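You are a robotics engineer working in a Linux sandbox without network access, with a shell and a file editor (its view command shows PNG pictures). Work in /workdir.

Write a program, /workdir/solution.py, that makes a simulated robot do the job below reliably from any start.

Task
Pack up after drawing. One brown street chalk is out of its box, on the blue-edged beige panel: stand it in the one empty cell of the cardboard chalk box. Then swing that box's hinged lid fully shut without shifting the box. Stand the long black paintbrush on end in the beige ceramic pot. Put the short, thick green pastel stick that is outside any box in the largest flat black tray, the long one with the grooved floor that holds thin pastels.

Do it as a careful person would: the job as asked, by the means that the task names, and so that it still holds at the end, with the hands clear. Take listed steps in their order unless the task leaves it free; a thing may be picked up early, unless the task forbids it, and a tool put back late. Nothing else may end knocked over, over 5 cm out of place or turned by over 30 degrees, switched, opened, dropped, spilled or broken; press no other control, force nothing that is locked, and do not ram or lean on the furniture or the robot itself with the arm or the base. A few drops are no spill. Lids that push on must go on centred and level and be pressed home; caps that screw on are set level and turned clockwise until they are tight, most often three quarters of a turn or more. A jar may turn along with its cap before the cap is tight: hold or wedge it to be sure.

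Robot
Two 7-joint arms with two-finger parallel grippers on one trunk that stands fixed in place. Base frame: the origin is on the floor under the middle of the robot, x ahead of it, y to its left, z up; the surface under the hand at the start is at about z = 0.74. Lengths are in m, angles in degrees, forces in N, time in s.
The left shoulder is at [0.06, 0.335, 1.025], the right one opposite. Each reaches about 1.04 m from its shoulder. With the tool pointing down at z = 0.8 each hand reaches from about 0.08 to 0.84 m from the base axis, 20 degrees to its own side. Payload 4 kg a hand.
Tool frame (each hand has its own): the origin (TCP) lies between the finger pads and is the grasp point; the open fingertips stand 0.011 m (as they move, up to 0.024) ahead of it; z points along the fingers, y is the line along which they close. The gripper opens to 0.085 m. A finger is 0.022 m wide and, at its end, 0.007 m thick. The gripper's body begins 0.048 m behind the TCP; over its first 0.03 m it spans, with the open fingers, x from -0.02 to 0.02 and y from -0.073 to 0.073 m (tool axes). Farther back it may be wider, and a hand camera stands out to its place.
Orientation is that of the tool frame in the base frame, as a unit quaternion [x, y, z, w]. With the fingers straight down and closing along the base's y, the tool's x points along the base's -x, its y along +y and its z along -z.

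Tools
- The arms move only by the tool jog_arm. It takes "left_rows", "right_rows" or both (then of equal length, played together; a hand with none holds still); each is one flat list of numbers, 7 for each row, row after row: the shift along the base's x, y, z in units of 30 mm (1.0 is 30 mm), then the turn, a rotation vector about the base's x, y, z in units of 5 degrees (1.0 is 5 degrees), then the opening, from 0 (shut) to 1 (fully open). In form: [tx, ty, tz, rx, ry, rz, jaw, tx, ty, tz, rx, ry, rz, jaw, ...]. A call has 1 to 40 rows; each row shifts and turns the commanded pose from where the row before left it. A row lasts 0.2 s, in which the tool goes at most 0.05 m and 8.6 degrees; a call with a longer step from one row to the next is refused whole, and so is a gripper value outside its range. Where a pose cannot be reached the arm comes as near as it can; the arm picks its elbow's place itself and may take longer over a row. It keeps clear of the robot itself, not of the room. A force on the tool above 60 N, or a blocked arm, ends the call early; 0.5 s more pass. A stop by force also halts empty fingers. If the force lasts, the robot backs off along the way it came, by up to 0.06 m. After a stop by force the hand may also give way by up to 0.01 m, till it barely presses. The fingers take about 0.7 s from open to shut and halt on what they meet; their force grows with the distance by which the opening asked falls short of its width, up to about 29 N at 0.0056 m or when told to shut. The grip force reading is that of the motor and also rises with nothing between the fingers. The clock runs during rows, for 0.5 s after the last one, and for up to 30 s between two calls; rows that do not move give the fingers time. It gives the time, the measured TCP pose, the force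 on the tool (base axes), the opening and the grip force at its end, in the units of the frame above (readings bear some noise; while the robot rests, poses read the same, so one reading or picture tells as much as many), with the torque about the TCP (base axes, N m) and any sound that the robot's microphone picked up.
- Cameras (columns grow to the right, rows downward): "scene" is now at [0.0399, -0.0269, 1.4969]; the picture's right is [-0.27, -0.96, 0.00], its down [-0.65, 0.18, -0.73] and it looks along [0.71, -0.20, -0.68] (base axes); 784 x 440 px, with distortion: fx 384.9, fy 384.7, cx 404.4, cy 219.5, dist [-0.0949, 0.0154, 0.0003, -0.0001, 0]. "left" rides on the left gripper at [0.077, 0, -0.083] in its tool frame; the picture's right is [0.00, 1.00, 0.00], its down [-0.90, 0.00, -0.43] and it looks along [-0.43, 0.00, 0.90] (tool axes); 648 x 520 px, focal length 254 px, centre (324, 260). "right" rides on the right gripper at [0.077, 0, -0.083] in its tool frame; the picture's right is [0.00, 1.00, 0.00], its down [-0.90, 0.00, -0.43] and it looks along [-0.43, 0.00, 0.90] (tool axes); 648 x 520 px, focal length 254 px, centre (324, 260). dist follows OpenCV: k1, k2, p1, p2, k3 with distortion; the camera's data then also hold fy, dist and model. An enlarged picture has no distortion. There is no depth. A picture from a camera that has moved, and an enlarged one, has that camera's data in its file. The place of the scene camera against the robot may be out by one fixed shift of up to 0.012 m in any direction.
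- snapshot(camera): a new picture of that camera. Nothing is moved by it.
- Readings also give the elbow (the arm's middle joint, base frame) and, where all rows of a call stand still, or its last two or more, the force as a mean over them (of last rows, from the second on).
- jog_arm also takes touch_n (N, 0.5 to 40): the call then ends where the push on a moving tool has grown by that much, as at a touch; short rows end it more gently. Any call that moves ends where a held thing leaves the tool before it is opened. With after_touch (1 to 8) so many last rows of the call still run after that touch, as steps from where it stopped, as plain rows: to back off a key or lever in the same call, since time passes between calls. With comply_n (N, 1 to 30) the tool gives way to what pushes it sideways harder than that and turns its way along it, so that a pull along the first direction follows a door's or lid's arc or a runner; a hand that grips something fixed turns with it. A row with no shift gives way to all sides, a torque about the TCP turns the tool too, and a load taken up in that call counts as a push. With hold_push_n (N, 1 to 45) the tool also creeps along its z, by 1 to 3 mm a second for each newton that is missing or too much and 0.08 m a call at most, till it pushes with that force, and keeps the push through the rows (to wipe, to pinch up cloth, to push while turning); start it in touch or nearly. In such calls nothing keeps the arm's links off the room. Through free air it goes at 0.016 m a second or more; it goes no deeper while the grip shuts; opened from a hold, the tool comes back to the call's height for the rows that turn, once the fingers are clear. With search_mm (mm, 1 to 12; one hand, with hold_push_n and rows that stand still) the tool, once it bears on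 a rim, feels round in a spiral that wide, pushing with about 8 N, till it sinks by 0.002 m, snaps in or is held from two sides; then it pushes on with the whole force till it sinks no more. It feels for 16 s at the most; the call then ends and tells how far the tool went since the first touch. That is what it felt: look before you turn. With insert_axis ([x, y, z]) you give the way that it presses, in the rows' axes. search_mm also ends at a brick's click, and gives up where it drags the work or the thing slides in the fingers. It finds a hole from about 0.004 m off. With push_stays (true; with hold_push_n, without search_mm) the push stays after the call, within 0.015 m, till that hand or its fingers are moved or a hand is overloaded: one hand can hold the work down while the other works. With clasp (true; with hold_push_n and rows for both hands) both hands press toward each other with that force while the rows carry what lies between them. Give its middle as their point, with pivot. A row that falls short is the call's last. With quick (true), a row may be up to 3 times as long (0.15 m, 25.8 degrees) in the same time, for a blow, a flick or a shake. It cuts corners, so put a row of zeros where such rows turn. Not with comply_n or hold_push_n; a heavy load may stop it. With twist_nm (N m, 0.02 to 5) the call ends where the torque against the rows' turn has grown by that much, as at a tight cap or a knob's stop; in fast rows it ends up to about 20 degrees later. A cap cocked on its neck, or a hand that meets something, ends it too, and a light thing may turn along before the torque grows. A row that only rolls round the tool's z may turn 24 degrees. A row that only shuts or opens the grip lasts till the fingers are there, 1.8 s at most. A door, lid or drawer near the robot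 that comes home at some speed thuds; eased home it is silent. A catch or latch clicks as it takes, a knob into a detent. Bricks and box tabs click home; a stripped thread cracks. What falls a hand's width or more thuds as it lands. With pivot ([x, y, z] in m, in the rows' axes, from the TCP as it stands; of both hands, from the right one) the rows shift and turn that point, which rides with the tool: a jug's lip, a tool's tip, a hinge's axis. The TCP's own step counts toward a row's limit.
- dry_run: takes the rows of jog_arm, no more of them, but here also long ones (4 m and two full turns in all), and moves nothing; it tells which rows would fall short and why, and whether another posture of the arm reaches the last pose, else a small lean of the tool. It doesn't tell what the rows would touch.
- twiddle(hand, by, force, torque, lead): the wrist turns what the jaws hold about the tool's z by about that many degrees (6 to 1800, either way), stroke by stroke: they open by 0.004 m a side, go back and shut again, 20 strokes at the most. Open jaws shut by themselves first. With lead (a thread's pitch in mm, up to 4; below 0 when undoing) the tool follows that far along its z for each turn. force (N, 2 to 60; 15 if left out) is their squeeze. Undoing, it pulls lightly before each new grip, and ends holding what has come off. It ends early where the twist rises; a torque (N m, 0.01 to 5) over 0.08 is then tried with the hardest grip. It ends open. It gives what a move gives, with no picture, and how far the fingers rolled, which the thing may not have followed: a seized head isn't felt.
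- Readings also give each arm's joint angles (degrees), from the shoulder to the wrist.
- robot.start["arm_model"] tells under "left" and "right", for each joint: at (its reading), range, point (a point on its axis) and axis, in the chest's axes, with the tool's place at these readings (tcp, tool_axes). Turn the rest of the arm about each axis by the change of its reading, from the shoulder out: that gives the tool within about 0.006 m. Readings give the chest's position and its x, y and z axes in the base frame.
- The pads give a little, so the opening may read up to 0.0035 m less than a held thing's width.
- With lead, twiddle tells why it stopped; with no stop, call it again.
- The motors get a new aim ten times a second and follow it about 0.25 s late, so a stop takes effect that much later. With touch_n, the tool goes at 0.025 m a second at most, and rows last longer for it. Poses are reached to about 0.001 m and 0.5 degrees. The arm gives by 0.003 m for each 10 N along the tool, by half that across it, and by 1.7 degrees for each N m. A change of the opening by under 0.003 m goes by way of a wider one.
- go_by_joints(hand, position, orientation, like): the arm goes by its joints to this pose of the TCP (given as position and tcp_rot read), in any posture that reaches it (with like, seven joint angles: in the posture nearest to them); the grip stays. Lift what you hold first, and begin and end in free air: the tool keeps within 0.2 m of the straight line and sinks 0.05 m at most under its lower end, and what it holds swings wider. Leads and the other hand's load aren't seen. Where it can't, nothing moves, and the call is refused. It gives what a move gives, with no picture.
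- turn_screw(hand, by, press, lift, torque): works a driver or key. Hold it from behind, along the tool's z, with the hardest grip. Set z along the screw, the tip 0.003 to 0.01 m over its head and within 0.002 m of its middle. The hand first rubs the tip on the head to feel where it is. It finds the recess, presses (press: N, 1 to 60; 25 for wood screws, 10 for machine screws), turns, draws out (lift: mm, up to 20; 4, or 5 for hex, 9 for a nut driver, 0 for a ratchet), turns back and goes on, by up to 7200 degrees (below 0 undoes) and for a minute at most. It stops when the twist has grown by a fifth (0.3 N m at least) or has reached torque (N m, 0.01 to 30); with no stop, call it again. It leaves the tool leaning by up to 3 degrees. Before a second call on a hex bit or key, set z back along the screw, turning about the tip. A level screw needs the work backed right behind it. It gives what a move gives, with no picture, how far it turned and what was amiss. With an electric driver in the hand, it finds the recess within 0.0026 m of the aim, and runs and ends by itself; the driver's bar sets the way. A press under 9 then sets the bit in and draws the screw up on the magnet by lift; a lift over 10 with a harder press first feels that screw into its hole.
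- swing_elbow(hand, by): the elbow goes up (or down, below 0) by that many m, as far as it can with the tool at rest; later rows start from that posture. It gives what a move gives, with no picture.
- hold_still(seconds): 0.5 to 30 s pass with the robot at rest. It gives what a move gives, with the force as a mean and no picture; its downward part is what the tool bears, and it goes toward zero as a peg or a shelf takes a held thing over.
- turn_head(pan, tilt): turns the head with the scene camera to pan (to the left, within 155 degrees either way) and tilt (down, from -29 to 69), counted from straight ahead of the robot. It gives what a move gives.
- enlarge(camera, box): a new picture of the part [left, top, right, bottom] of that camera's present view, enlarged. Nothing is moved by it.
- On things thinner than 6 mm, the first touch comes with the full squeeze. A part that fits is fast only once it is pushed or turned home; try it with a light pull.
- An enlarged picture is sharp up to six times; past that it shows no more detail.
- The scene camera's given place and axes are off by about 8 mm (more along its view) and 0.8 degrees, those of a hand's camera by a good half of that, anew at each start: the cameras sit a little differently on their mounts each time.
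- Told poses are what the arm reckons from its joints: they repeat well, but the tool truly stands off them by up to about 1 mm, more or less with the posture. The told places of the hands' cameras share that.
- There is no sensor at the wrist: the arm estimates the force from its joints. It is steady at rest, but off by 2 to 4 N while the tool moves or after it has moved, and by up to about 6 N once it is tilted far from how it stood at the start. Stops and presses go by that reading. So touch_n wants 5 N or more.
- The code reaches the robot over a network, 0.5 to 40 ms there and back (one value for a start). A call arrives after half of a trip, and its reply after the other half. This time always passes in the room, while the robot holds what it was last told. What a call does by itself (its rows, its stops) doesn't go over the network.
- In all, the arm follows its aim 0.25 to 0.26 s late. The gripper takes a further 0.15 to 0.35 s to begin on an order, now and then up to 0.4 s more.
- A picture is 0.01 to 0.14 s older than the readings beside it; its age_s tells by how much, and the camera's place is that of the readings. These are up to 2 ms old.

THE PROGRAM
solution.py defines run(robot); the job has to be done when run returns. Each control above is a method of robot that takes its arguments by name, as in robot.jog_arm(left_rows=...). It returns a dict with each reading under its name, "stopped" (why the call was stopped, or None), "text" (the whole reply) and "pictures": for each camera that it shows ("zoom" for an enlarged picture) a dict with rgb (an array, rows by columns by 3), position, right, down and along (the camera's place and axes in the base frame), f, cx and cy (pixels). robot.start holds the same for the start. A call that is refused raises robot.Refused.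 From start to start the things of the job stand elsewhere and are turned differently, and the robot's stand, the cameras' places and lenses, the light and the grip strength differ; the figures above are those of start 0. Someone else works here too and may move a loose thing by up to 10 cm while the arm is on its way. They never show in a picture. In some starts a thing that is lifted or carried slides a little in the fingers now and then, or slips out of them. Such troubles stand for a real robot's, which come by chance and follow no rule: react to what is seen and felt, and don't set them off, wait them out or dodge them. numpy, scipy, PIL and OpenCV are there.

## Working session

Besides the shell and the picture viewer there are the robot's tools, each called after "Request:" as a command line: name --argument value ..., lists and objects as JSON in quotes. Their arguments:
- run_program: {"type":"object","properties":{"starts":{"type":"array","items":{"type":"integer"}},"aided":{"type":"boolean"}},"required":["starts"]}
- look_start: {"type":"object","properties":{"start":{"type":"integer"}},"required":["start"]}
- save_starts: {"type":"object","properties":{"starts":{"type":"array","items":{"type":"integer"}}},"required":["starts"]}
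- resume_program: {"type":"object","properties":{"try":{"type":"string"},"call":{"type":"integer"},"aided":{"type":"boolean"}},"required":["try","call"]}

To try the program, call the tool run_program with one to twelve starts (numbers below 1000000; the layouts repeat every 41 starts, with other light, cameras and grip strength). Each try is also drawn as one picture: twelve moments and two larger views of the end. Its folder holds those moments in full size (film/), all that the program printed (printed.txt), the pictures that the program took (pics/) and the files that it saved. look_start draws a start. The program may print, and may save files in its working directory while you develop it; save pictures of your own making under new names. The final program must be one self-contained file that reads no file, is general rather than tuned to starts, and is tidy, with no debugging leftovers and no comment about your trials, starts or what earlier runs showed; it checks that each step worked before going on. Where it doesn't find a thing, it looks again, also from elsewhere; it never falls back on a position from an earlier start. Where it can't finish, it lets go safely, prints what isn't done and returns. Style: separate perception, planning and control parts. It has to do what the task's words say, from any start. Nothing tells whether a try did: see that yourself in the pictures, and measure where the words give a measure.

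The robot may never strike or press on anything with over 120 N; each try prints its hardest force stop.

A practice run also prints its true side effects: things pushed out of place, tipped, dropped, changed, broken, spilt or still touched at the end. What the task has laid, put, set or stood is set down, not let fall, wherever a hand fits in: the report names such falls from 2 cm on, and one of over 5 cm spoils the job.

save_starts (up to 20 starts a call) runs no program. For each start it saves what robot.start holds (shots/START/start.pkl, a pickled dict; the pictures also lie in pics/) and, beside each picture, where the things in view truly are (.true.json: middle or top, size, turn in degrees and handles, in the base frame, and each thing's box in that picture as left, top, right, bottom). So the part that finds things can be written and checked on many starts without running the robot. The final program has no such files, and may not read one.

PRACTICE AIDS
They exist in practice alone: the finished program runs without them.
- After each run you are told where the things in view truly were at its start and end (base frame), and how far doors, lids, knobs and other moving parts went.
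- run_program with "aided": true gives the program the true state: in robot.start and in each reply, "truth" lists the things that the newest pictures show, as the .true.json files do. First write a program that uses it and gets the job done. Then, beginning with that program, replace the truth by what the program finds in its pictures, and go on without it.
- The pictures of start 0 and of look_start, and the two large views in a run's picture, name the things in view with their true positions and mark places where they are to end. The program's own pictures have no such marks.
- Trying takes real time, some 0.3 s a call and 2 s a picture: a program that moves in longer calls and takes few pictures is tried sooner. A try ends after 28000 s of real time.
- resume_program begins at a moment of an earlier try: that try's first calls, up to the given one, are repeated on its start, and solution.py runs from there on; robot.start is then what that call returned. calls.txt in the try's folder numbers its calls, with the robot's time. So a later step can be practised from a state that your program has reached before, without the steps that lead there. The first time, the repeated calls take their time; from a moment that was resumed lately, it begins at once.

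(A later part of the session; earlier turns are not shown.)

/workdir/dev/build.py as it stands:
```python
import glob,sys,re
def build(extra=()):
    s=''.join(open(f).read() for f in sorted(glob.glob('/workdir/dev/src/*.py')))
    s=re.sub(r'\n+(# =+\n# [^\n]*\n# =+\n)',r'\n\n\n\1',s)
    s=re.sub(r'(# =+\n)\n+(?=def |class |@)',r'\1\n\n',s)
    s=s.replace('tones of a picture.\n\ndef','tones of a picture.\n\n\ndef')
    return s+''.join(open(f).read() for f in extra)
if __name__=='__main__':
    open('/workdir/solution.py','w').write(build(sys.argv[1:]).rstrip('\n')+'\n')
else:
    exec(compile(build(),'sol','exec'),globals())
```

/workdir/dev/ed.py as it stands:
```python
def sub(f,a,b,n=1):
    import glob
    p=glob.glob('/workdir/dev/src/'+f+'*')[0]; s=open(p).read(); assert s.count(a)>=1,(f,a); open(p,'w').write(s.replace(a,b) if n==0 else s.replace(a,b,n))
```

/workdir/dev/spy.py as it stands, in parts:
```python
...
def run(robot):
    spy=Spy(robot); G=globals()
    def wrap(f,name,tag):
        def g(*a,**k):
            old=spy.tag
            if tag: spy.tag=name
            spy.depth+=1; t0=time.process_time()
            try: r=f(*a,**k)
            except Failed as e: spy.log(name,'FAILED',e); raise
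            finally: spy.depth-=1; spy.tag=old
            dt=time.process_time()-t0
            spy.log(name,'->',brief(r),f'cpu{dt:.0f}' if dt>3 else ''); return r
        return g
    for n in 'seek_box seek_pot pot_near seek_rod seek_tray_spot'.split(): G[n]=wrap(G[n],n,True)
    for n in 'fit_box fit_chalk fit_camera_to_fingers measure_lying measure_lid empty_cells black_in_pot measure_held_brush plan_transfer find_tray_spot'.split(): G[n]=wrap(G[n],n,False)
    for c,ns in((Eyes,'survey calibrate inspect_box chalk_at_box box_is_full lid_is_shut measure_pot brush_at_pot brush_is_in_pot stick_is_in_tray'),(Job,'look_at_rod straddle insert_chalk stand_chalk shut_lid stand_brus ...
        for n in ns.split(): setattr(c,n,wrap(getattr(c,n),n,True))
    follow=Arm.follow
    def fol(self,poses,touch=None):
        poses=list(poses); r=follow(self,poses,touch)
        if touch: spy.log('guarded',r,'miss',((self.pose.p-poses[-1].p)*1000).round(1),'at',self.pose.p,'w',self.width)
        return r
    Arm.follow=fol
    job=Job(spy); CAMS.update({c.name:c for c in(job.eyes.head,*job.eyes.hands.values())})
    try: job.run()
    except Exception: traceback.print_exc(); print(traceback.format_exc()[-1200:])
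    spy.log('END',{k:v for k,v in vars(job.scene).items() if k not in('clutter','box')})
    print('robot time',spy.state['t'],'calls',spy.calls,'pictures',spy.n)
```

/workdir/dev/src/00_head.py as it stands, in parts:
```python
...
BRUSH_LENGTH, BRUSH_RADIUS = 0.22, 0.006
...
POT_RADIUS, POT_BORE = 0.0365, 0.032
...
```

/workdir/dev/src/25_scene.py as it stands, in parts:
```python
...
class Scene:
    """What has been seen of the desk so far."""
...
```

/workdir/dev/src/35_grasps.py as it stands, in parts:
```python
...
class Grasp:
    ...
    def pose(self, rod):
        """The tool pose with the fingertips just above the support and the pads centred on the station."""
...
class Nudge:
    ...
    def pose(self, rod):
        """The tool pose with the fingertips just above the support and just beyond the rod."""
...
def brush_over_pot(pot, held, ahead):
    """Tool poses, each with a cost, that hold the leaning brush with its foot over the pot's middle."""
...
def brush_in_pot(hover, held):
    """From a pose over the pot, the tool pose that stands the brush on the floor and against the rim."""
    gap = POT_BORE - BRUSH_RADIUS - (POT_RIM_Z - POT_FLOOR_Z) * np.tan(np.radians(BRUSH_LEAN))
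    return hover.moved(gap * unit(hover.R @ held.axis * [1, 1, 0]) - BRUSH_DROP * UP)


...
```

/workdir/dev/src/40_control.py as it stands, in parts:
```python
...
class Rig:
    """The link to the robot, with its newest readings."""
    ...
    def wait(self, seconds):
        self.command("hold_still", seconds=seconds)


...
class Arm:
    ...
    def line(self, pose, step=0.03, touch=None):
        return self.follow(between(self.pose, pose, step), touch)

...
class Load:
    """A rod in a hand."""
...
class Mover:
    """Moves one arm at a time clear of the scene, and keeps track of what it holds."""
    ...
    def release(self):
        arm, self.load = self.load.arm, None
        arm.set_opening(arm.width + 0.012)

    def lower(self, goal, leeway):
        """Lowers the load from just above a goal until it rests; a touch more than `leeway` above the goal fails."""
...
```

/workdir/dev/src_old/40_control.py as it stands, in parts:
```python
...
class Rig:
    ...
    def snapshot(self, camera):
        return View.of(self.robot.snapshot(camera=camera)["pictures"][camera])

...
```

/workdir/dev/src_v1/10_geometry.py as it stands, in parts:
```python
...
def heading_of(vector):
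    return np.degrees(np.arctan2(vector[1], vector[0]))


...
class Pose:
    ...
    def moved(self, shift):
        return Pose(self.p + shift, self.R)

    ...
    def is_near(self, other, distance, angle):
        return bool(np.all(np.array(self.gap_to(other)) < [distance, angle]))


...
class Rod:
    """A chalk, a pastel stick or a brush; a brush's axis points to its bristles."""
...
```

```bash
cd /workdir/runs; cat 034_start37/log.txt | sed 's/  */ /g; s/ j\[.*//' | cut -c1-170
```

```text
[268 c0 p0] TRUE chalk box lid [0.649, 0.129, 0.816] -0.0 
[268 c0 p0] TRUE bristle brush [0.735, -0.128, 0.745] -126.0 108 
[268 c0 p0] TRUE pencil pot [0.998, -0.129, 0.788] 56.0 0 
[268 c0 p0] TRUE soft half stick [0.455, 0.085, 0.747] -76.0 0 
[270 c2 p3] TRUE slotted pastel tray [0.938, -0.541, 0.752] -135.0 
[270 c3 p5] survey -> None 
[270 c5 p7] pot_near -> [ 0.987 -0.121 0.835] 
[270 c5 p7] seek_pot -> [ 0.987 -0.121 0.835] 
[270 c7 p9] measure_lying -> None 
[270 c8 p10] measure_lying -> None 
[270 c9 p11] measure_lying -> Rod([ 0.7272 -0.1209 0.746 ] h-121.2 t0.0) 
[270 c9 p11] seek_rod -> Rod([ 0.7272 -0.1209 0.746 ] h-121.2 t0.0) cpu7
[287 c14 p11] TRUE sanding paddle [0.659, -0.037, 0.743] -132.0 0 
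[287 c14 p11] TRUE chalk box [0.651, 0.127, 0.777] -135.0 0 
[287 c14 p11] TRUE electric pencil sharpener [0.601, -0.297, 0.801] -135.0 0 
[287 c14 p11] TRUE shavings tray [0.592, -0.288, 0.765] -135.0 0 
[287 c14 p11] TRUE water bowl [0.799, -0.155, 0.771] -135.0 0 
[287 c14 p11] TRUE eraser [0.873, -0.046, 0.746] -65.0 0 
[287 c14 p12] fit_camera_to_fingers -> (V, 0.887) 
[287 c14 p12] calibrate -> True 
[297 c19 p12] TRUE square pastel [1.093, -0.195, 0.757] -44.0 0 
[297 c19 p12] TRUE hard pastel [0.883, -0.372, 0.751] -45.0 0 
[297 c19 p12] TRUE blunt pastel pencil [1.059, 0.024, 0.749] -135.0 0 
[297 c19 p13] pot_near -> [ 1.001 -0.129 0.835] 
[297 c20 p14] pot_near -> [ 0.987 -0.121 0.835] 
[297 c20 p14] measure_pot -> None 
[297 c20 p14] plan_transfer -> None 
[297 c20 p14] plan_transfer -> None 
[297 c20 p14] plan_transfer -> None 
[317 c27 p14] TRUE sanded pastel panel [0.947, 0.135, 0.744] -135.0 0 
[317 c27 p14] TRUE fixative spray [1.243, 0.254, 0.852] -135.0 0 
[317 c27 p14] TRUE blunt pastel pencil [1.047, 0.035, 0.749] -135.0 0 
[317 c27 p14] TRUE fixative spray trigger [1.265, 0.275, 0.92] -0.0 
[317 c27 p14] TRUE pencil tray [1.063, 0.019, 0.748] -135.0 0 
[317 c27 p15] fit_camera_to_fingers -> (V, 0.984) 
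[317 c27 p15] calibrate -> True 
[329 c33 p16] measure_lying -> None 
[329 c33 p16] measure_lying -> None 
[329 c33 p16] measure_lying -> None 
[329 c33 p16] measure_lying -> None 
[329 c33 p16] measure_lying -> Rod([ 0.7295 -0.1311 0.746 ] h-123.1 t0.0) 
[329 c33 p16] look_at_rod -> Rod([ 0.7272 -0.1209 0.746 ] h-121.2 t0.0) cpu4
[335 c36 p17] measure_lying -> None 
[335 c36 p17] measure_lying -> None 
[335 c36 p17] measure_lying -> Rod([ 0.7363 -0.1277 0.746 ] h-120.6 t0.0) 
[335 c36 p17] look_at_rod -> Rod([ 0.7272 -0.1209 0.746 ] h-121.2 t0.0) cpu3
[340 c37 p17] guarded False miss [ 0.7 -0.8 2.1] at [ 0.7949 -0.0421 0.7694] w 0.0
[341 c39 p17] TRUE bristle brush [0.736, -0.129, 0.745] -125.0 129 
[341 c39 p18] measure_lying -> None 
[341 c39 p18] straddle -> True 
[346 c40 p18] guarded False miss [-0.9 0.7 -2.8] at [ 0.7555 -0.018 0.7666] w 0.0
[354 c45 p18] TRUE bristle brush [0.715, -0.112, 0.745] -132.0 144 
[354 c45 p19] survey -> None 
[354 c47 p21] measure_lying -> None 
[354 c48 p22] measure_lying -> Rod([ 0.7247 -0.115 0.746 ] h-130.6 t0.0) 
[354 c48 p22] seek_rod -> Rod([ 0.7247 -0.115 0.746 ] h-130.6 t0.0) cpu6
[354 c48 p22] plan_transfer -> None 
[354 c48 p22] plan_transfer -> Grasp(0,90,False,0.075)
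[372 c53 p22] TRUE hard pastel [0.866, -0.387, 0.751] -45.0 0 
[372 c53 p23] measure_lying -> Rod([ 0.7168 -0.1138 0.746 ] h-133.1 t0.0) 
[372 c53 p23] look_at_rod -> Rod([ 0.7168 -0.1138 0.746 ] h-133.1 t0.0) 
[375 c56 p24] measure_lying -> None 
[375 c56 p24] measure_lying -> None 
[375 c56 p24] measure_lying -> Rod([ 0.7089 -0.1228 0.746 ] h-133.1 t0.0) 
[375 c56 p24] look_at_rod -> Rod([ 0.7168 -0.1138 0.746 ] h-133.1 t0.0) cpu3
[380 c57 p24] guarded False miss [ 0.4 -0.4 -0.2] at [ 0.6659 -0.1689 0.7638] w 0.0384
[381 c59 p25] measure_lying -> None 
[381 c59 p25] straddle -> True 
[386 c61 p25] pick_up -> None 
[391 c63 p25] guarded False miss [ 0.3 -0.2 -0. ] at [ 0.4192 -0.0964 0.772 ] w 0.0069
[393 c64 p25] STOP stopped in row 7 (right hand): the force on the tool changed by as much as was asked; the commanded pose now l
[393 c64 p25] guarded True miss [0.4 0.6 8.4] at [ 0.4193 -0.0956 0.7644] w 0.0069
[393 c64 p25] lower -> None 
[396 c66 p25] set_down -> Rod([ 0.4899 -0.12 0.7459] h161.5 t0.1) 
[398 c68 p25] TRUE bristle brush [0.491, -0.119, 0.745] 163.0 144 
[398 c68 p26] measure_lying -> None 
[398 c68 p26] measure_lying -> None 
[398 c68 p26] measure_lying -> Rod([ 0.4786 -0.1165 0.746 ] h160.2 t0.0) 
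[398 c68 p26] look_at_rod -> Rod([ 0.4899 -0.12 0.746 ] h161.5 t0.0) 
[398 c68 p26] plan_transfer -> Grasp(180,70,False,0.025)
[421 c74 p27] measure_lying -> Rod([ 0.4888 -0.1188 0.746 ] h161.5 t0.0) 
[421 c74 p27] look_at_rod -> Rod([ 0.4888 -0.1188 0.746 ] h161.5 t0.0) 
[424 c77 p28] measure_lying -> Rod([ 0.49 -0.1187 0.746 ] h161.5 t0.0) 
[424 c77 p28] look_at_rod -> Rod([ 0.49 -0.1187 0.746 ] h161.5 t0.0) 
[427 c78 p28] guarded False miss [ 0.5 -0.8 -0. ] at [ 0.4622 -0.11 0.7663] w 0.0379
[428 c80 p29] measure_lying -> None 
[428 c80 p29] straddle -> True 
[433 c82 p29] pick_up -> None 
[446 c86 p29] TRUE bristle brush [1.022, -0.126, 0.969] 30.0 93 tool[-15. 0.1 28.1] dip28.2 w0.0125
[446 c86 p29] TRUE large blending stump [1.081, 0.001, 0.75] -135.0 0 
[446 c86 p29] TRUE blunt pastel pencil [1.07, 0.012, 0.749] -135.0 0 
[446 c86 p30] measure_held_brush -> Held([-0.0198 -0.0001 0.0304] pitch22.7 yaw0.2) 
[446 c87 p31] pot_near -> [ 1.001 -0.129 0.835] 
[446 c87 p31] brush_at_pot -> True 
[452 c89 p31] guarded False miss [-0.8 -0.3 -1. ] at [ 1.0125 -0.1266 0.8935] w 0.0125
[455 c90 p31] guarded False miss [ 0.4 -0.9 2.3] at [ 1.0137 -0.1272 0.8808] w 0.0125
[455 c90 p31] lower -> None 
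[459 c92 p31] stand_brush -> None cpu50
[471 c96 p31] TRUE bristle brush [1.028, -0.127, 0.839] 12.0 116 
[471 c96 p31] TRUE pencil pot [0.999, -0.129, 0.788] 56.0 0 
[471 c96 p32] survey -> None 
[471 c97 p33] black_in_pot -> 0.159 
[471 c97 p33] brush_is_in_pot -> True 
[471 c97 p33] END {'pot': array([ 1.006, -0.13 , 0.835]), 'bowl': array([ 0.804, -0.156, 0.8 ]), 'sharpener': array([ 0.6137, -0.2967, 0.862 ]), 'tray_spot': None, 'brush
```

View /workdir/runs/034_start37/film.png

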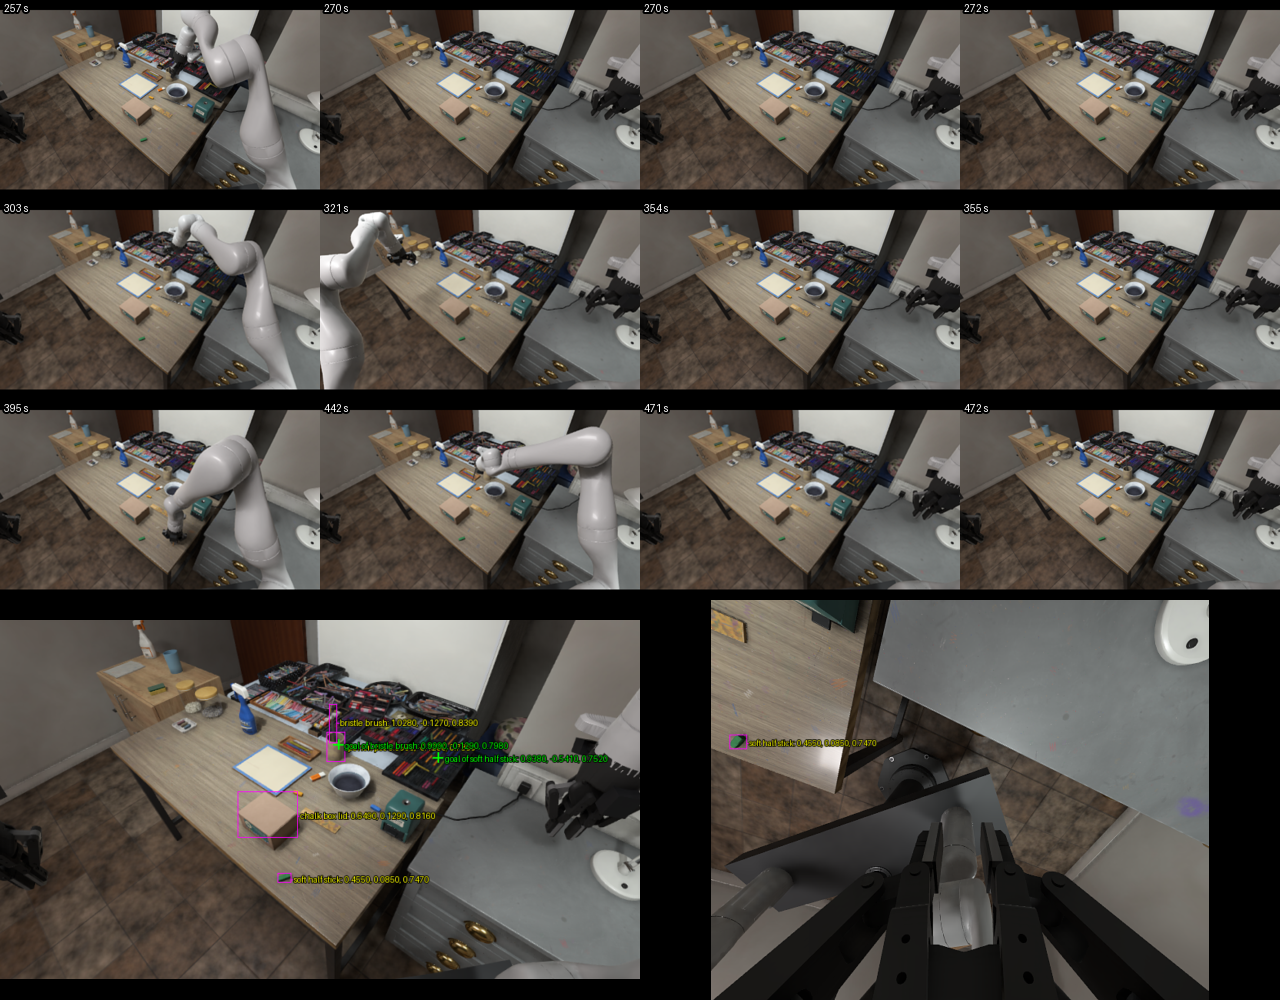

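```bash
cd /workdir/runs; for d in 0[23]*_start*; do [ -f $d/log.txt ] || continue; z=$(grep "TRUE bristle" $d/log.txt | tail -1 | sed 's/.*TRUE bristle brush//; s/tool.*//'); l=$(grep -B2 "lower ->" $d/log.txt | grep -E "guarded.*w 0\.0(0|1[012]|13[0-2])" | grep -E " 0\.8[5-9]| 0\.9[0-9]*\]" | tail -1 | sed 's/.*guarded//; s/at \[.*\]//'); h=$(grep "measure_held_brush -> H" $d/log.txt | tail -1 | sed 's/.*Held//'); echo "$d $z | $l | $h"; done | sed 's/  */ /g' | tail -60
```

```text
021_start10 [0.755, -0.092, 0.746] -125.0 18 | | ([-0.0211 0.0001 0.0281] pitch16.5 yaw-0.4) 
021_start11 [0.988, -0.286, 0.853] 3.0 80 | True miss [0.4 1.2 6.9] w 0.0124 | ([-0.0183 0.0001 0.0304] pitch21.3 yaw-0.3) 
021_start13 [0.963, -0.304, 0.853] 4.0 80 | True miss [ 1.1 -0.1 8.3] w 0.0124 | ([-0.0139 -0.0001 0.026 ] pitch15.0 yaw0.3) 
021_start14 [1.027, -0.297, 0.853] 6.0 78 | True miss [ 0.4 -0.4 8. ] w 0.0125 | ([-0.0142 -0.0001 0.0261] pitch15.0 yaw0.5) 
021_start7 [1.012, -0.239, 0.839] 13.0 57 | False miss [1.8 0.2 7.7] w 0.0125 | ([-0.0141 -0. 0.0262] pitch15.2 yaw0.1) 
021_start9 [0.984, -0.287, 0.853] 3.0 81 | True miss [0.9 0.1 8.3] w 0.0125 | ([-0.0144 0.0001 0.026 ] pitch15.3 yaw-0.2) 
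022_start10 [0.755, -0.09, 0.746] -123.0 18 | | 
023_start10 [1.007, -0.133, 0.839] 15.0 60 | False miss [1.5 0.5 7.6] w 0.0124 | ([-0.0186 -0.0001 0.0305] pitch21.9 yaw0.2) 
026_start16 [1.003, -0.196, 0.853] 7.0 80 | True miss [ 0.1 -0.4 4.8] w 0.0123 | ([-0.0217 0.0002 0.029 ] pitch15.5 yaw-0.6) 
026_start17 [0.979, -0.188, 0.839] 11.0 57 | True miss [0.4 0.7 8. ] w 0.0125 | ([-0.0138 -0. 0.0263] pitch15.2 yaw0.1) 
026_start18 [1.005, -0.168, 0.852] 9.0 77 | True miss [1.2 0.5 6. ] w 0.0125 | ([-0.0184 -0.0001 0.0308] pitch21.9 yaw0.2) 
026_start19 [1.002, -0.18, 0.852] 18.0 88 | True miss [ 0.4 -0. 8.8] w 0.0125 | ([-0.0223 0.0001 0.0282] pitch15.7 yaw-0.3) 
026_start20 [0.976, -0.203, 0.853] 8.0 79 | True miss [-0.1 -0.9 7.1] w 0.0123 | ([-0.0221 -0.0001 0.0282] pitch16.2 yaw0.3) 
026_start21 [1.001, -0.2, 0.853] 8.0 79 | False miss [-0.1 0.4 4.6] w 0.012 | ([-0.0188 0.0001 0.0312] pitch22.4 yaw-0.4) 
026_start22 [1.004, -0.244, 0.853] 6.0 79 | True miss [0.5 0. 7.5] w 0.0123 | ([-0.0139 -0.0001 0.026 ] pitch15.7 yaw0.3) 
026_start23 [1.002, -0.33, 0.852] -2.0 77 | True miss [ 1.2 -0.4 7.5] w 0.0124 | ([-0.0194 -0.0001 0.0306] pitch21.4 yaw0.3) 
027_start0 [0.975, -0.204, 0.853] 11.0 78 | False miss [ 0.1 -0.4 0.5] w 0.0119 | ([-0.0095 -0. 0.0296] pitch29.9 yaw0.2) 
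027_start24 [1.091, -0.053, 0.763] 13.0 101 | | ([-0.0189 0.0005 0.0311] pitch21.4 yaw-1.4) 
027_start25 [0.977, -0.179, 0.839] 4.0 73 | False miss [-0.3 -0.3 0.3] w 0.0088 | ([-0.013 -0.0002 0.0284] pitch27.1 yaw0.8) 
027_start26 [1.001, -0.369, 0.853] -4.0 79 | True miss [1.3 0.3 7.8] w 0.0124 | ([-0.0141 0. 0.0258] pitch15.3 yaw-0.1) 
027_start27 [1.003, -0.169, 0.853] -2.0 88 | False miss [-0.4 0.4 3.2] w 0.0122 | ([-0.018 -0.0002 0.0308] pitch22.3 yaw0.7) 
027_start28 [0.981, -0.264, 0.853] 6.0 79 | False miss [ 1.2 -0.5 5.8] w 0.0122 | ([-0.0186 0.0002 0.0312] pitch22.0 yaw-0.5) 
027_start29 [0.991, -0.234, 0.853] 8.0 79 | True miss [0.9 0.6 7.4] w 0.012 | ([-0.0218 -0. 0.0292] pitch15.6 yaw0.1) 
027_start4 [0.944, -0.233, 0.839] 5.0 57 | True miss [-0.5 0.2 7.3] w 0.0124 | ([-0.0147 -0.0003 0.0265] pitch16.0 yaw1.0) 
027_start5 [1.041, -0.257, 0.853] 6.0 79 | True miss [0.2 0.1 6.5] w 0.0124 | ([-0.0191 -0. 0.0309] pitch21.9 yaw0.0) 
027_start6 [1.039, -0.237, 0.853] 6.0 78 | True miss [ 0.6 -0. 6.6] w 0.0122 | ([-0.0147 -0.0001 0.0265] pitch15.6 yaw0.2) 
029_start0 [0.975, -0.203, 0.853] 8.0 78 | False miss [ 0.3 -0.3 4.1] w 0.0125 | ([-0.0208 0.0001 0.0307] pitch22.9 yaw-0.4) 
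029_start24 [0.994, -0.124, 0.853] 13.0 77 | True miss [ 1. -0.2 7.4] w 0.0123 | ([-0.021 0.0003 0.0301] pitch21.2 yaw-0.7) 
029_start28 [0.982, -0.263, 0.853] 4.0 79 | True miss [0.6 0.2 6.1] w 0.0122 | ([-0.0206 -0.0001 0.0302] pitch21.9 yaw0.2) 
029_start42 [1.014, -0.122, 0.853] 13.0 79 | False miss [0.6 0.3 5.7] w 0.0124 | ([-0.0212 -0. 0.0303] pitch21.8 yaw0.1) 
029_start49 [0.989, -0.217, 0.853] 10.0 79 | True miss [0. 0.4 8.1] w 0.0123 | ([-0.0209 -0. 0.0302] pitch21.3 yaw0.0) 
029_start53 [0.994, -0.262, 0.853] 4.0 80 | True miss [0.1 0.2 7.5] w 0.0123 | ([-0.0217 -0.0002 0.0301] pitch21.4 yaw0.6) 
029_start56 [0.98, -0.23, 0.839] 8.0 57 | True miss [ 2.3 -0. 6.5] w 0.0124 | ([-0.0203 -0.0001 0.0302] pitch22.0 yaw0.2) 
029_start62 [1.002, -0.2, 0.853] 6.0 78 | False miss [0.4 0.2 4.2] w 0.0122 | ([-0.0197 0.0002 0.0336] pitch30.4 yaw-0.6) 
033_start37 [0.735, -0.128, 0.745] -126.0 108 | | 
034_start37 [1.028, -0.127, 0.839] 12.0 116 | False miss [ 0.4 -0.9 2.3] w 0.0125 | ([-0.0198 -0.0001 0.0304] pitch22.7 yaw0.2) 
```

```bash
cd /workdir/runs; grep -A8 "brush_at_pot" 029_start56/log.txt | sed 's/  */ /g' | cut -c1-170 | tail -14;  grep -A8 "brush_at_pot" 026_start17/log.txt | sed 's/  */ /g' | cut -c1-170 | tail -12; grep -A8 "brush_at_pot" 027_start4/log.txt | sed 's/  */ /g' | cut -c1-170 | tail -12; sed -n '/^9[0-9] /p;/^10[0-9] /p' 029_start56/calls.txt | head -30; ls 029_start56 | head -80 | tr '\n' ' '
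```

```text
[288 c140 p44] brush_at_pot -> True 
[294 c142 p44] guarded False miss [-0.7 0.9 1.6] at [ 0.9648 -0.2317 0.8962] w 0.0124
[297 c143 p44] guarded True miss [ 2.3 -0. 6.5] at [ 0.9678 -0.2326 0.8851] w 0.0124
[297 c143 p44] lower -> None 
[301 c145 p44] stand_brush -> None cpu23
[307 c148 p44] TRUE bristle brush [0.98, -0.23, 0.839] 8.0 57 
[307 c148 p45] survey -> None 
[307 c149 p46] black_in_pot -> 0.191 
[307 c149 p46] brush_is_in_pot -> True 
[278 c130 p42] brush_at_pot -> True 
[284 c132 p42] guarded False miss [-0.2 2. -1.5] at [ 0.9606 -0.1894 0.8835] w 0.0125
[287 c133 p42] STOP stopped in row 10 (right hand): the force on the tool changed by as much as was asked; the commanded pose now 
[287 c133 p42] guarded True miss [0.4 0.7 8. ] at [ 0.9612 -0.1907 0.877 ] w 0.0125
[287 c133 p42] lower -> None 
[291 c135 p42] stand_brush -> None cpu14
[298 c138 p42] TRUE bristle brush [0.979, -0.188, 0.839] 11.0 57 
[298 c138 p43] survey -> None 
[298 c139 p44] black_in_pot -> 0.175 
[255 c126 p40] brush_at_pot -> True 
[261 c128 p40] guarded False miss [-0.7 1. 0.8] at [ 0.9287 -0.2327 0.8869] w 0.0124
[263 c129 p40] STOP stopped in row 11 (right hand): the force on the tool changed by as much as was asked; the commanded pose now 
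[263 c129 p40] guarded True miss [-0.5 0.2 7.3] at [ 0.9289 -0.2335 0.8774] w 0.0124
[263 c129 p40] lower -> None 
[267 c131 p40] stand_brush -> None cpu15
[276 c134 p40] TRUE bristle brush [0.944, -0.233, 0.839] 5.0 57 
[276 c134 p40] TRUE pencil pot [0.917, -0.235, 0.788] 133.0 0 
[276 c134 p41] survey -> None 
90 198.7 s enlarge
91 203.5 s go_by_joints
92 205.4 s jog_arm
93 206.5 s hold_still
94 206.5 s snapshot
95 209.2 s jog_arm
96 212.0 s go_by_joints
97 214.1 s jog_arm
98 215.1 s hold_still
99 215.1 s enlarge
100 215.2 s enlarge
101 218.2 s jog_arm
102 220.1 s jog_arm
103 222.9 s go_by_joints
104 224.8 s jog_arm
105 225.8 s hold_still
106 225.8 s snapshot
107 228.0 s jog_arm
108 229.0 s hold_still
109 229.0 s snapshot
00_start_scene.pkl 01_start_right.pkl 02_start_left.pkl 03_start_scene.pkl 04_survey_scene.pkl 05_seek_box_scene.pkl 06_seek_box_sceneZ.pkl 07_seek_rod_scene.pkl 08_seek_rod_sceneZ.pkl 09_calibrate_left.pkl 10_inspect_box_leftZ.pkl 11_inspect_box_sceneZ.pkl 12_look_at_rod_left.pkl 13_look_at_rod_left.pkl 14_straddle_left.pkl 15_look_at_rod_left.pkl 16_look_at_rod_left.pkl 17_look_at_rod_left.pkl 18_straddle_left.pkl 19_chalk_at_box_leftZ.pkl 20_chalk_at_box_sceneZ.pkl 21_chalk_at_box_leftZ.pkl 22_chalk_at_box_sceneZ.pkl 23_survey_scene.pkl 24_box_is_full_sceneZ.pkl 25_survey_scene.pkl 26_lid_is_shut_sceneZ.pkl 27_seek_pot_scene.pkl 28_pot_near_sceneZ.pkl 29_seek_rod_scene.pkl 30_seek_rod_sceneZ.pkl 31_seek_rod_sceneZ.pkl 32_calibrate_right.pkl 33_pot_near_rightZ.pkl 34_pot_near_sceneZ.pkl 35_look_at_rod_right.pkl 36_look_at_rod_right.pkl 37_straddle_right.pkl 38_look_at_rod_right.pkl 39_look_at_rod_right.pkl 40_look_at_rod_right.pkl 41_straddle_right.pkl 42_brush_at_pot_rightZ.pkl 43_pot_near_sceneZ.pkl 44_survey_scene.pkl 45_brush_is_in_pot_sceneZ.pkl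 46_seek_rod_scene.pkl 47_seek_rod_sceneZ.pkl 48_seek_tray_spot_scene.pkl 49_seek_tray_spot_sceneZ.pkl 50_seek_tray_spot_sceneZ.pkl 51_seek_tray_spot_sceneZ.pkl 52_seek_tray_spot_sceneZ.pkl 53_seek_tray_spot_sceneZ.pkl 54_seek_tray_spot_sceneZ.pkl 55_look_at_rod_right.pkl 56_look_at_rod_right.pkl 57_straddle_right.pkl 58_survey_scene.pkl 59_stick_is_in_tray_sceneZ.pkl calls.txt film film.png log.txt pics printed.txt solution.py 
```

```bash
cd /workdir/dev; sed -n '138,148p' ../runs/029_start56/calls.txt; cat > exp_rel.py <<'E'

def run(robot):
    def show(tag):
        r=robot.snapshot(camera='right')
        for t in r['truth']:
            if t['name'] in('bristle brush','pencil pot'): print(tag,t['name'],t['centre'],t['yaw'],t['tilt'],end=' | ')
        print(r.get('t'))
    r=robot.hold_still(seconds=0.5)
    print(r['right_position'],r['right_width'],r['right_ft_force'])
    show('held')
    w=r['right_width']; R=Rotation.from_quat(r['right_tcp_rot']).as_matrix(); j=(w+0.012)/0.085
    r=robot.jog_arm(right_rows=[0,0,0,0,0,0,j]*4); print(r['right_position'],r['right_width']); show('open')
    r=robot.hold_still(seconds=2); show('wait')
    for k in range(6):
        r=robot.jog_arm(right_rows=[*(-0.0133*R[:,2]/0.03).tolist(),0,0,0,j]); show('back%d'%k)
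    r=robot.hold_still(seconds=5); show('wait')
E
python3 build.py exp_rel.py
```

```text
138 288.1 s hold_still
139 288.1 s enlarge
140 288.4 s enlarge
141 289.4 s jog_arm
142 294.1 s jog_arm
143 297.0 s jog_arm
144 299.1 s jog_arm
145 300.8 s jog_arm
146 302.4 s jog_arm
147 307.4 s go_by_joints
148 307.4 s snapshot
```

Request:
resume_program --try "029_start56" --call 143 --aided true

```text
start 56: the program ran to its end; ended at 313 s after 20 calls; force stops 0; side effects: none; picture: runs/035_start56/film.png
truly, at the start (base frame, m): street chalk middle [0.969, 0.212, 0.761], turned -135.0 degrees; empty cell of the chalk box top [0.641, 0.178, 0.743], turned -135.0 degrees; chalk box lid middle [0.7, 0.078, 0.875], turned to 101.0 degrees (shut 0.0, open 112.0); bristle brush middle [0.682, -0.125, 0.746], turned 41.0 degrees; pencil pot middle [0.952, -0.235, 0.788], turned 111.0 degrees; soft half stick middle [0.397, 0.079, 0.747], turned -108.0 degrees; slotted pastel tray top [0.938, -0.541, 0.752], turned -135.0 degrees; electric pencil sharpener middle [0.601, -0.297, 0.801], turned -135.0 degrees; shavings tray middle [0.592, -0.288, 0.765], turned -135.0 degrees; soft half stick middle [0.686, -0.233, 0.747], turned -135.0 degrees; street chalk middle [0.579, 0.116, 0.778], turned -149.0 degrees; street chalk middle [0.6, 0.137, 0.778], turned -149.0 degrees; sanding paddle middle [0.659, -0.037, 0.743], turned -132.0 degrees; street chalk middle [0.599, 0.096, 0.778], turned -149.0 degrees; street chalk middle [0.621, 0.157, 0.778], turned -149.0 degrees; street chalk middle [0.62, 0.117, 0.778], turned -149.0 degrees
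truly, at the end (base frame, m): street chalk middle [0.641, 0.178, 0.778], turned -88.0 degrees; empty cell of the chalk box top [0.641, 0.178, 0.743], turned -135.0 degrees; chalk box lid middle [0.649, 0.129, 0.816], turned to -0.0 degrees (shut 0.0, open 112.0); bristle brush middle [0.98, -0.23, 0.839], turned 8.0 degrees; pencil pot middle [0.952, -0.235, 0.788], turned 111.0 degrees; soft half stick middle [0.397, 0.079, 0.747], turned -108.0 degrees; slotted pastel tray top [0.938, -0.541, 0.752], turned -135.0 degrees; water bowl middle [0.799, -0.155, 0.771], turned -135.0 degrees; hard pastel middle [0.883, -0.372, 0.751], turned -45.0 degrees; hard pastel middle [0.875, -0.379, 0.751], turned -45.0 degrees; hard pastel middle [0.866, -0.387, 0.751], turned -45.0 degrees; hard pastel middle [0.874, -0.408, 0.757], turned 132.0 degrees; hard pastel middle [0.864, -0.414, 0.756], turned 133.0 degrees; square pastel middle [1.038, -0.375, 0.757], turned -45.0 degrees; square pastel middle [1.022, -0.392, 0.757], turned -45.0 degrees; square pastel middle [1.055, -0.358, 0.757], turned -44.0 degrees
truly, parts that move: chalk box lid turns from 0 (shut) to 112 (open) degrees: 101 at the start, -0 to 101.1 on the way, -0 at the end; fixative spray trigger turns from 0 (shut) to 20 (open) degrees: -0 at the start, -0 to -0 on the way, -0 at the end
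[0.9679, -0.2325, 0.8848] 0.0124 [-1.9, 0.8, 3.9]
held bristle brush [0.982, -0.231, 0.853] 7.0 79 | held pencil pot [0.952, -0.235, 0.788] 111.0 1 | None
[0.9683, -0.2326, 0.8849] 0.0245
open bristle brush [0.98, -0.23, 0.839] 8.0 57 | open pencil pot [0.952, -0.235, 0.788] 111.0 0 | None
wait bristle brush [0.98, -0.23, 0.839] 8.0 57 | wait pencil pot [0.952, -0.235, 0.788] 111.0 0 | None
back0 bristle brush [0.98, -0.23, 0.839] 8.0 57 | back0 pencil pot [0.952, -0.235, 0.788] 111.0 0 | None
back1 bristle brush [0.98, -0.23, 0.839] 8.0 57 | back1 pencil pot [0.952, -0.235, 0.788] 111.0 0 | None
back2 bristle brush [0.98, -0.23, 0.839] 8.0 57 | back2 pencil pot [0.952, -0.235, 0.788] 111.0 0 | None
back3 bristle brush [0.98, -0.23, 0.839] 8.0 57 | back3 pencil pot [0.952, -0.235, 0.788] 111.0 0 | None
back4 bristle brush [0.98, -0.23, 0.839] 8.0 57 | back4 pencil pot [0.952, -0.235, 0.788] 111.0 0 | None
back5 bristle brush [0.98, -0.23, 0.839] 8.0 57 | back5 pencil pot [0.952, -0.235, 0.788] 111.0 0 | None
wait bristle brush [0.98, -0.23, 0.839] 8.0 57 | wait pencil pot [0.952, -0.235, 0.788] 111.0 0 | None
```

```bash
cd /workdir/dev; grep -B3 -A3 "measure_held" ../runs/029_start56/log.txt | sed 's/  */ /g' | cut -c1-170; cat > exp_rel.py <<'E'

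def run(robot):
    def show(tag,r0):
        r=robot.snapshot(camera='right')
        print(tag,r0['right_position'],r0['right_ft_force'],end=' ')
        for t in r['truth']:
            if t['name'] in('bristle brush','pencil pot'): print(t['centre'],t['yaw'],t['tilt'],end=' | ')
        print()
    r=robot.hold_still(seconds=0.5)
    R=Rotation.from_quat(r['right_tcp_rot']).as_matrix(); print('dip',np.degrees(np.arcsin(-R[2,2])),'head',heading_of(R[:,2]))
    show('held',r)
    for k in range(10):
        robot.jog_arm(right_rows=[0,0,-0.0015/0.03,0,0,0,0]); r=robot.hold_still(seconds=0.5); show('down%d'%k,r)
E
python3 build.py exp_rel.py
```

```text
[288 c139 p42] TRUE bristle brush [0.968, -0.232, 0.965] 4.0 82 tool[-20. -0.2 29.1] dip28.2 w0.0124
[288 c139 p42] TRUE square pastel [1.072, -0.342, 0.757] -45.0 0 
[288 c139 p42] TRUE hard pastel [0.883, -0.372, 0.751] -45.0 0 
[288 c139 p43] measure_held_brush -> Held([-0.0203 -0.0001 0.0302] pitch22.0 yaw0.2) 
[288 c140 p43] TRUE square pastel [1.093, -0.195, 0.757] -44.0 0 
[288 c140 p44] pot_near -> [ 0.953 -0.234 0.835] 
[288 c140 p44] brush_at_pot -> True 
```

Request:
resume_program --try "029_start56" --call 142 --aided true

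```text
start 56: the program ran to its end; ended at 313 s after 32 calls; force stops 0; side effects: brush is still touched; picture: runs/036_start56/film.png
truly, at the start (base frame, m): street chalk middle [0.969, 0.212, 0.761], turned -135.0 degrees; empty cell of the chalk box top [0.641, 0.178, 0.743], turned -135.0 degrees; chalk box lid middle [0.7, 0.078, 0.875], turned to 101.0 degrees (shut 0.0, open 112.0); bristle brush middle [0.682, -0.125, 0.746], turned 41.0 degrees; pencil pot middle [0.952, -0.235, 0.788], turned 111.0 degrees; soft half stick middle [0.397, 0.079, 0.747], turned -108.0 degrees; slotted pastel tray top [0.938, -0.541, 0.752], turned -135.0 degrees; electric pencil sharpener middle [0.601, -0.297, 0.801], turned -135.0 degrees; shavings tray middle [0.592, -0.288, 0.765], turned -135.0 degrees; soft half stick middle [0.686, -0.233, 0.747], turned -135.0 degrees; street chalk middle [0.579, 0.116, 0.778], turned -149.0 degrees; street chalk middle [0.6, 0.137, 0.778], turned -149.0 degrees; sanding paddle middle [0.659, -0.037, 0.743], turned -132.0 degrees; street chalk middle [0.599, 0.096, 0.778], turned -149.0 degrees; street chalk middle [0.621, 0.157, 0.778], turned -149.0 degrees; street chalk middle [0.62, 0.117, 0.778], turned -149.0 degrees
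truly, at the end (base frame, m): street chalk middle [0.641, 0.178, 0.778], turned -88.0 degrees; empty cell of the chalk box top [0.641, 0.178, 0.743], turned -135.0 degrees; chalk box lid middle [0.649, 0.129, 0.816], turned to -0.0 degrees (shut 0.0, open 112.0); bristle brush middle [0.981, -0.229, 0.853], turned 8.0 degrees; pencil pot middle [0.952, -0.235, 0.788], turned 111.0 degrees; soft half stick middle [0.397, 0.079, 0.747], turned -108.0 degrees; slotted pastel tray top [0.938, -0.541, 0.752], turned -135.0 degrees; square pastel middle [1.093, -0.195, 0.757], turned -44.0 degrees; square pastel middle [1.107, -0.181, 0.757], turned -45.0 degrees; square pastel middle [1.072, -0.342, 0.757], turned -45.0 degrees; square pastel middle [1.088, -0.325, 0.757], turned -45.0 degrees; square pastel middle [1.055, -0.358, 0.757], turned -44.0 degrees; square pastel middle [1.105, -0.308, 0.757], turned -47.0 degrees; square pastel middle [1.125, -0.226, 0.757], turned -43.0 degrees; square pastel middle [1.038, -0.375, 0.757], turned -45.0 degrees; square pastel middle [1.122, -0.291, 0.757], turned -45.0 degrees
truly, parts that move: chalk box lid turns from 0 (shut) to 112 (open) degrees: 101 at the start, -0 to 101.1 on the way, -0 at the end; fixative spray trigger turns from 0 (shut) to 20 (open) degrees: -0 at the start, -0 to -0 on the way, -0 at the end
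dip 30.050767290086096 head 6.405365818606362
held [0.965, -0.2318, 0.8963] [0.7, 0.8, -1.2] [0.98, -0.23, 0.864] 7.0 80 | [0.952, -0.235, 0.788] 111.0 0 | 
down0 [0.9649, -0.2319, 0.8944] [-0.5, 0.8, -1.7] [0.98, -0.23, 0.862] 7.0 80 | [0.952, -0.235, 0.788] 111.0 0 | 
down1 [0.9648, -0.2318, 0.8934] [-0.6, 0.2, -1.7] [0.98, -0.23, 0.861] 7.0 80 | [0.952, -0.235, 0.788] 111.0 0 | 
down2 [0.9649, -0.2321, 0.8914] [0.0, -0.2, -1.0] [0.98, -0.23, 0.859] 7.0 80 | [0.952, -0.235, 0.788] 111.0 0 | 
down3 [0.965, -0.2322, 0.8905] [0.1, 0.1, -1.0] [0.98, -0.23, 0.858] 7.0 80 | [0.952, -0.235, 0.788] 111.0 0 | 
down4 [0.9652, -0.2324, 0.8884] [-1.0, -0.4, -2.2] [0.98, -0.231, 0.856] 7.0 80 | [0.952, -0.235, 0.788] 111.0 0 | 
down5 [0.965, -0.2323, 0.8874] [-1.2, 0.0, -2.9] [0.98, -0.231, 0.855] 7.0 80 | [0.952, -0.235, 0.788] 111.0 0 | 
down6 [0.9653, -0.2318, 0.8855] [-1.1, 0.5, -1.7] [0.98, -0.23, 0.853] 7.0 80 | [0.952, -0.235, 0.788] 111.0 0 | 
down7 [0.9656, -0.2317, 0.8853] [-1.1, -1.0, 0.5] [0.98, -0.23, 0.853] 8.0 80 | [0.952, -0.235, 0.788] 111.0 0 | 
down8 [0.9651, -0.2315, 0.8853] [-0.4, -0.6, 1.9] [0.98, -0.23, 0.853] 8.0 80 | [0.952, -0.235, 0.788] 111.0 0 | 
down9 [0.9658, -0.2313, 0.8851] [-0.8, 0.1, 2.6] [0.981, -0.229, 0.853] 8.0 80 | [0.952, -0.235, 0.788] 111.0 0 |
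```

```bash
cd /workdir/dev; python3 - <<'E'
from ed import sub
sub('35','''BRUSH_LEAN = 8.0        # a brush that leans on the rim as steeply as this doesn't slide
''','''BRUSH_LEAN = 5.0        # a brush that leans on the rim as steeply as this doesn't slide
BRUSH_PLAY = 0.0025     # it is let go this far from the rim, so that it doesn't press on the pot
''')
sub('35','''the floor and against the rim."""
    gap = POT_BORE - BRUSH_RADIUS - (POT''','''the floor and close to the rim."""
    gap = POT_BORE - BRUSH_RADIUS - BRUSH_PLAY - (POT''')
E
cat > exp_rel.py <<'E'

def run(robot):
    global BRUSH_PLAY
    def show(tag):
        r=robot.snapshot(camera='right')
        print(tag,arm.pose.p,end=' ')
        for t in r['truth']:
            if t['name'] in('bristle brush','pencil pot'): print(t['centre'],t['yaw'],t['tilt'],end=' | ')
        print()
    BRUSH_PLAY=PLAY
    rig=Rig(robot); rig.wait(0.5); arm=rig.arms[1]; arm.jaw=0; sc=Scene(); sc.pot=np.array(POT); m=Mover(rig,sc)
    held=Rod(np.array(H[:3]),np.array([np.cos(np.radians(H[3])),0,-np.sin(np.radians(H[3]))]),BRUSH_LENGTH,BRUSH_RADIUS)
    m.load=Load(arm,held,arm.pose)
    hover=next(brush_over_pot(sc.pot,held,heading_of(arm.pose.R[:,2])))[0]
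    assert hover.is_near(arm.pose,0.03,10)
    arm.line(hover,0.015); m.lower(brush_in_pot(hover,held),0.02); show('low'); m.release(); show('open')
    arm.line(arm.pose.moved(-0.08 * arm.pose.R[:, 2]), 0.015); rig.wait(10); show('end')
POT=[0.953,-0.234,0.835]; H=[-0.0203,-0.0001,0.0302,22.0]; PLAY=0.006
E
python3 build.py exp_rel.py
```

```text
(no output)
```

Request:
resume_program --try "029_start56" --call 141 --aided true

```text
start 56: the program ran to its end; ended at 313 s after 10 calls; force stops 0; side effects: none; picture: runs/037_start56/film.png
truly, at the start (base frame, m): street chalk middle [0.969, 0.212, 0.761], turned -135.0 degrees; empty cell of the chalk box top [0.641, 0.178, 0.743], turned -135.0 degrees; chalk box lid middle [0.7, 0.078, 0.875], turned to 101.0 degrees (shut 0.0, open 112.0); bristle brush middle [0.682, -0.125, 0.746], turned 41.0 degrees; pencil pot middle [0.952, -0.235, 0.788], turned 111.0 degrees; soft half stick middle [0.397, 0.079, 0.747], turned -108.0 degrees; slotted pastel tray top [0.938, -0.541, 0.752], turned -135.0 degrees; electric pencil sharpener middle [0.601, -0.297, 0.801], turned -135.0 degrees; shavings tray middle [0.592, -0.288, 0.765], turned -135.0 degrees; soft half stick middle [0.686, -0.233, 0.747], turned -135.0 degrees; street chalk middle [0.579, 0.116, 0.778], turned -149.0 degrees; street chalk middle [0.6, 0.137, 0.778], turned -149.0 degrees; sanding paddle middle [0.659, -0.037, 0.743], turned -132.0 degrees; street chalk middle [0.599, 0.096, 0.778], turned -149.0 degrees; street chalk middle [0.621, 0.157, 0.778], turned -149.0 degrees; street chalk middle [0.62, 0.117, 0.778], turned -149.0 degrees
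truly, at the end (base frame, m): street chalk middle [0.641, 0.178, 0.778], turned -88.0 degrees; empty cell of the chalk box top [0.641, 0.178, 0.743], turned -135.0 degrees; chalk box lid middle [0.649, 0.129, 0.816], turned to -0.0 degrees (shut 0.0, open 112.0); bristle brush middle [0.979, -0.23, 0.839], turned 7.0 degrees; pencil pot middle [0.952, -0.235, 0.788], turned 111.0 degrees; soft half stick middle [0.397, 0.079, 0.747], turned -108.0 degrees; slotted pastel tray top [0.938, -0.541, 0.752], turned -135.0 degrees; water bowl middle [0.799, -0.155, 0.771], turned -135.0 degrees; hard pastel middle [0.883, -0.372, 0.751], turned -45.0 degrees; hard pastel middle [0.875, -0.379, 0.751], turned -45.0 degrees; hard pastel middle [0.866, -0.387, 0.751], turned -45.0 degrees; hard pastel middle [0.874, -0.408, 0.757], turned 132.0 degrees; hard pastel middle [0.864, -0.414, 0.756], turned 133.0 degrees; square pastel middle [1.022, -0.392, 0.757], turned -45.0 degrees; square pastel middle [1.038, -0.375, 0.757], turned -45.0 degrees; square pastel middle [1.005, -0.409, 0.757], turned -43.0 degrees
truly, parts that move: chalk box lid turns from 0 (shut) to 112 (open) degrees: 101 at the start, -0 to 101.1 on the way, -0 at the end; fixative spray trigger turns from 0 (shut) to 20 (open) degrees: -0 at the start, -0 to -0 on the way, -0 at the end
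low [ 0.9583 -0.2342  0.8853] [0.975, -0.232, 0.854] 6.0 83 | [0.952, -0.235, 0.788] 111.0 0 | 
open [ 0.9584 -0.234   0.8854] [0.979, -0.23, 0.839] 7.0 57 | [0.952, -0.235, 0.788] 111.0 0 | 
end [ 0.8867 -0.2412  0.9206] [0.979, -0.23, 0.839] 7.0 57 | [0.952, -0.235, 0.788] 111.0 0 |
```

```bash
cd /workdir/dev; sed -i 's/PLAY=0.006/PLAY=0.002/' exp_rel.py; python3 build.py exp_rel.py; grep -n "BRUSH_PLAY\|BRUSH_LEAN" src/*.py
```

```text
src/35_grasps.py:217:BRUSH_LEAN = 5.0        # a brush that leans on the rim as steeply as this doesn't slide
src/35_grasps.py:218:BRUSH_PLAY = 0.0025     # it is let go this far from the rim, so that it doesn't press on the pot
src/35_grasps.py:225:        R = aim(ahead + extra, BRUSH_LEAN, True)
src/35_grasps.py:233:    gap = POT_BORE - BRUSH_RADIUS - BRUSH_PLAY - (POT_RIM_Z - POT_FLOOR_Z) * np.tan(np.radians(BRUSH_LEAN))
```

Request:
resume_program --try "029_start56" --call 141 --aided true

```text
start 56: the program ran to its end; ended at 313 s after 10 calls; force stops 0; side effects: none; picture: runs/038_start56/film.png
truly, at the start (base frame, m): street chalk middle [0.969, 0.212, 0.761], turned -135.0 degrees; empty cell of the chalk box top [0.641, 0.178, 0.743], turned -135.0 degrees; chalk box lid middle [0.7, 0.078, 0.875], turned to 101.0 degrees (shut 0.0, open 112.0); bristle brush middle [0.682, -0.125, 0.746], turned 41.0 degrees; pencil pot middle [0.952, -0.235, 0.788], turned 111.0 degrees; soft half stick middle [0.397, 0.079, 0.747], turned -108.0 degrees; slotted pastel tray top [0.938, -0.541, 0.752], turned -135.0 degrees; electric pencil sharpener middle [0.601, -0.297, 0.801], turned -135.0 degrees; shavings tray middle [0.592, -0.288, 0.765], turned -135.0 degrees; soft half stick middle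 [0.686, -0.233, 0.747], turned -135.0 degrees; street chalk middle [0.579, 0.116, 0.778], turned -149.0 degrees; street chalk middle [0.6, 0.137, 0.778], turned -149.0 degrees; sanding paddle middle [0.659, -0.037, 0.743], turned -132.0 degrees; street chalk middle [0.599, 0.096, 0.778], turned -149.0 degrees; street chalk middle [0.621, 0.157, 0.778], turned -149.0 degrees; street chalk middle [0.62, 0.117, 0.778], turned -149.0 degrees
truly, at the end (base frame, m): chalk box lid middle [0.649, 0.129, 0.816], turned to -0.0 degrees (shut 0.0, open 112.0); bristle brush middle [0.981, -0.23, 0.853], turned 7.0 degrees; pencil pot middle [0.952, -0.235, 0.788], turned 111.0 degrees; soft half stick middle [0.397, 0.079, 0.747], turned -108.0 degrees; slotted pastel tray top [0.938, -0.541, 0.752], turned -135.0 degrees; water bowl middle [0.799, -0.155, 0.771], turned -135.0 degrees; hard pastel middle [0.883, -0.372, 0.751], turned -45.0 degrees; hard pastel middle [0.875, -0.379, 0.751], turned -45.0 degrees; hard pastel middle [0.866, -0.387, 0.751], turned -45.0 degrees; hard pastel middle [0.874, -0.408, 0.757], turned 132.0 degrees; hard pastel middle [0.864, -0.414, 0.756], turned 133.0 degrees; square pastel middle [1.038, -0.375, 0.757], turned -45.0 degrees; square pastel middle [1.022, -0.392, 0.757], turned -45.0 degrees; square pastel middle [1.055, -0.358, 0.757], turned -44.0 degrees; square pastel middle [1.005, -0.409, 0.757], turned -43.0 degrees; eraser middle [0.873, -0.046, 0.746], turned -65.0 degrees
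truly, parts that move: chalk box lid turns from 0 (shut) to 112 (open) degrees: 101 at the start, -0 to 101 on the way, -0 at the end
low [ 0.9623 -0.233   0.885 ] [0.979, -0.231, 0.854] 6.0 83 | [0.952, -0.235, 0.788] 111.0 0 | 
open [ 0.9622 -0.2329  0.8851] [0.981, -0.23, 0.853] 7.0 81 | [0.952, -0.235, 0.788] 111.0 0 | 
end [ 0.8892 -0.2413  0.9144] [0.981, -0.23, 0.853] 7.0 81 | [0.952, -0.235, 0.788] 111.0 0 |
```

```bash
cd /workdir/dev; sed -i 's/^BRUSH_PLAY = 0.0025     #/BRUSH_PLAY = 0.0012     #/' src/35_grasps.py; grep -n "BRUSH_PLAY =" src/*.py; sed -i 's/(Mover,.pick_up lower set_down.)/(Mover,"pick_up lower set_down rake")/; s/plan_transfer find_tray_spot/plan_transfer plan_nudge find_tray_spot/' spy.py; python3 build.py spy.py
```

```text
src/35_grasps.py:218:BRUSH_PLAY = 0.0012     # it is let go this far from the rim, so that it doesn't press on the pot
```

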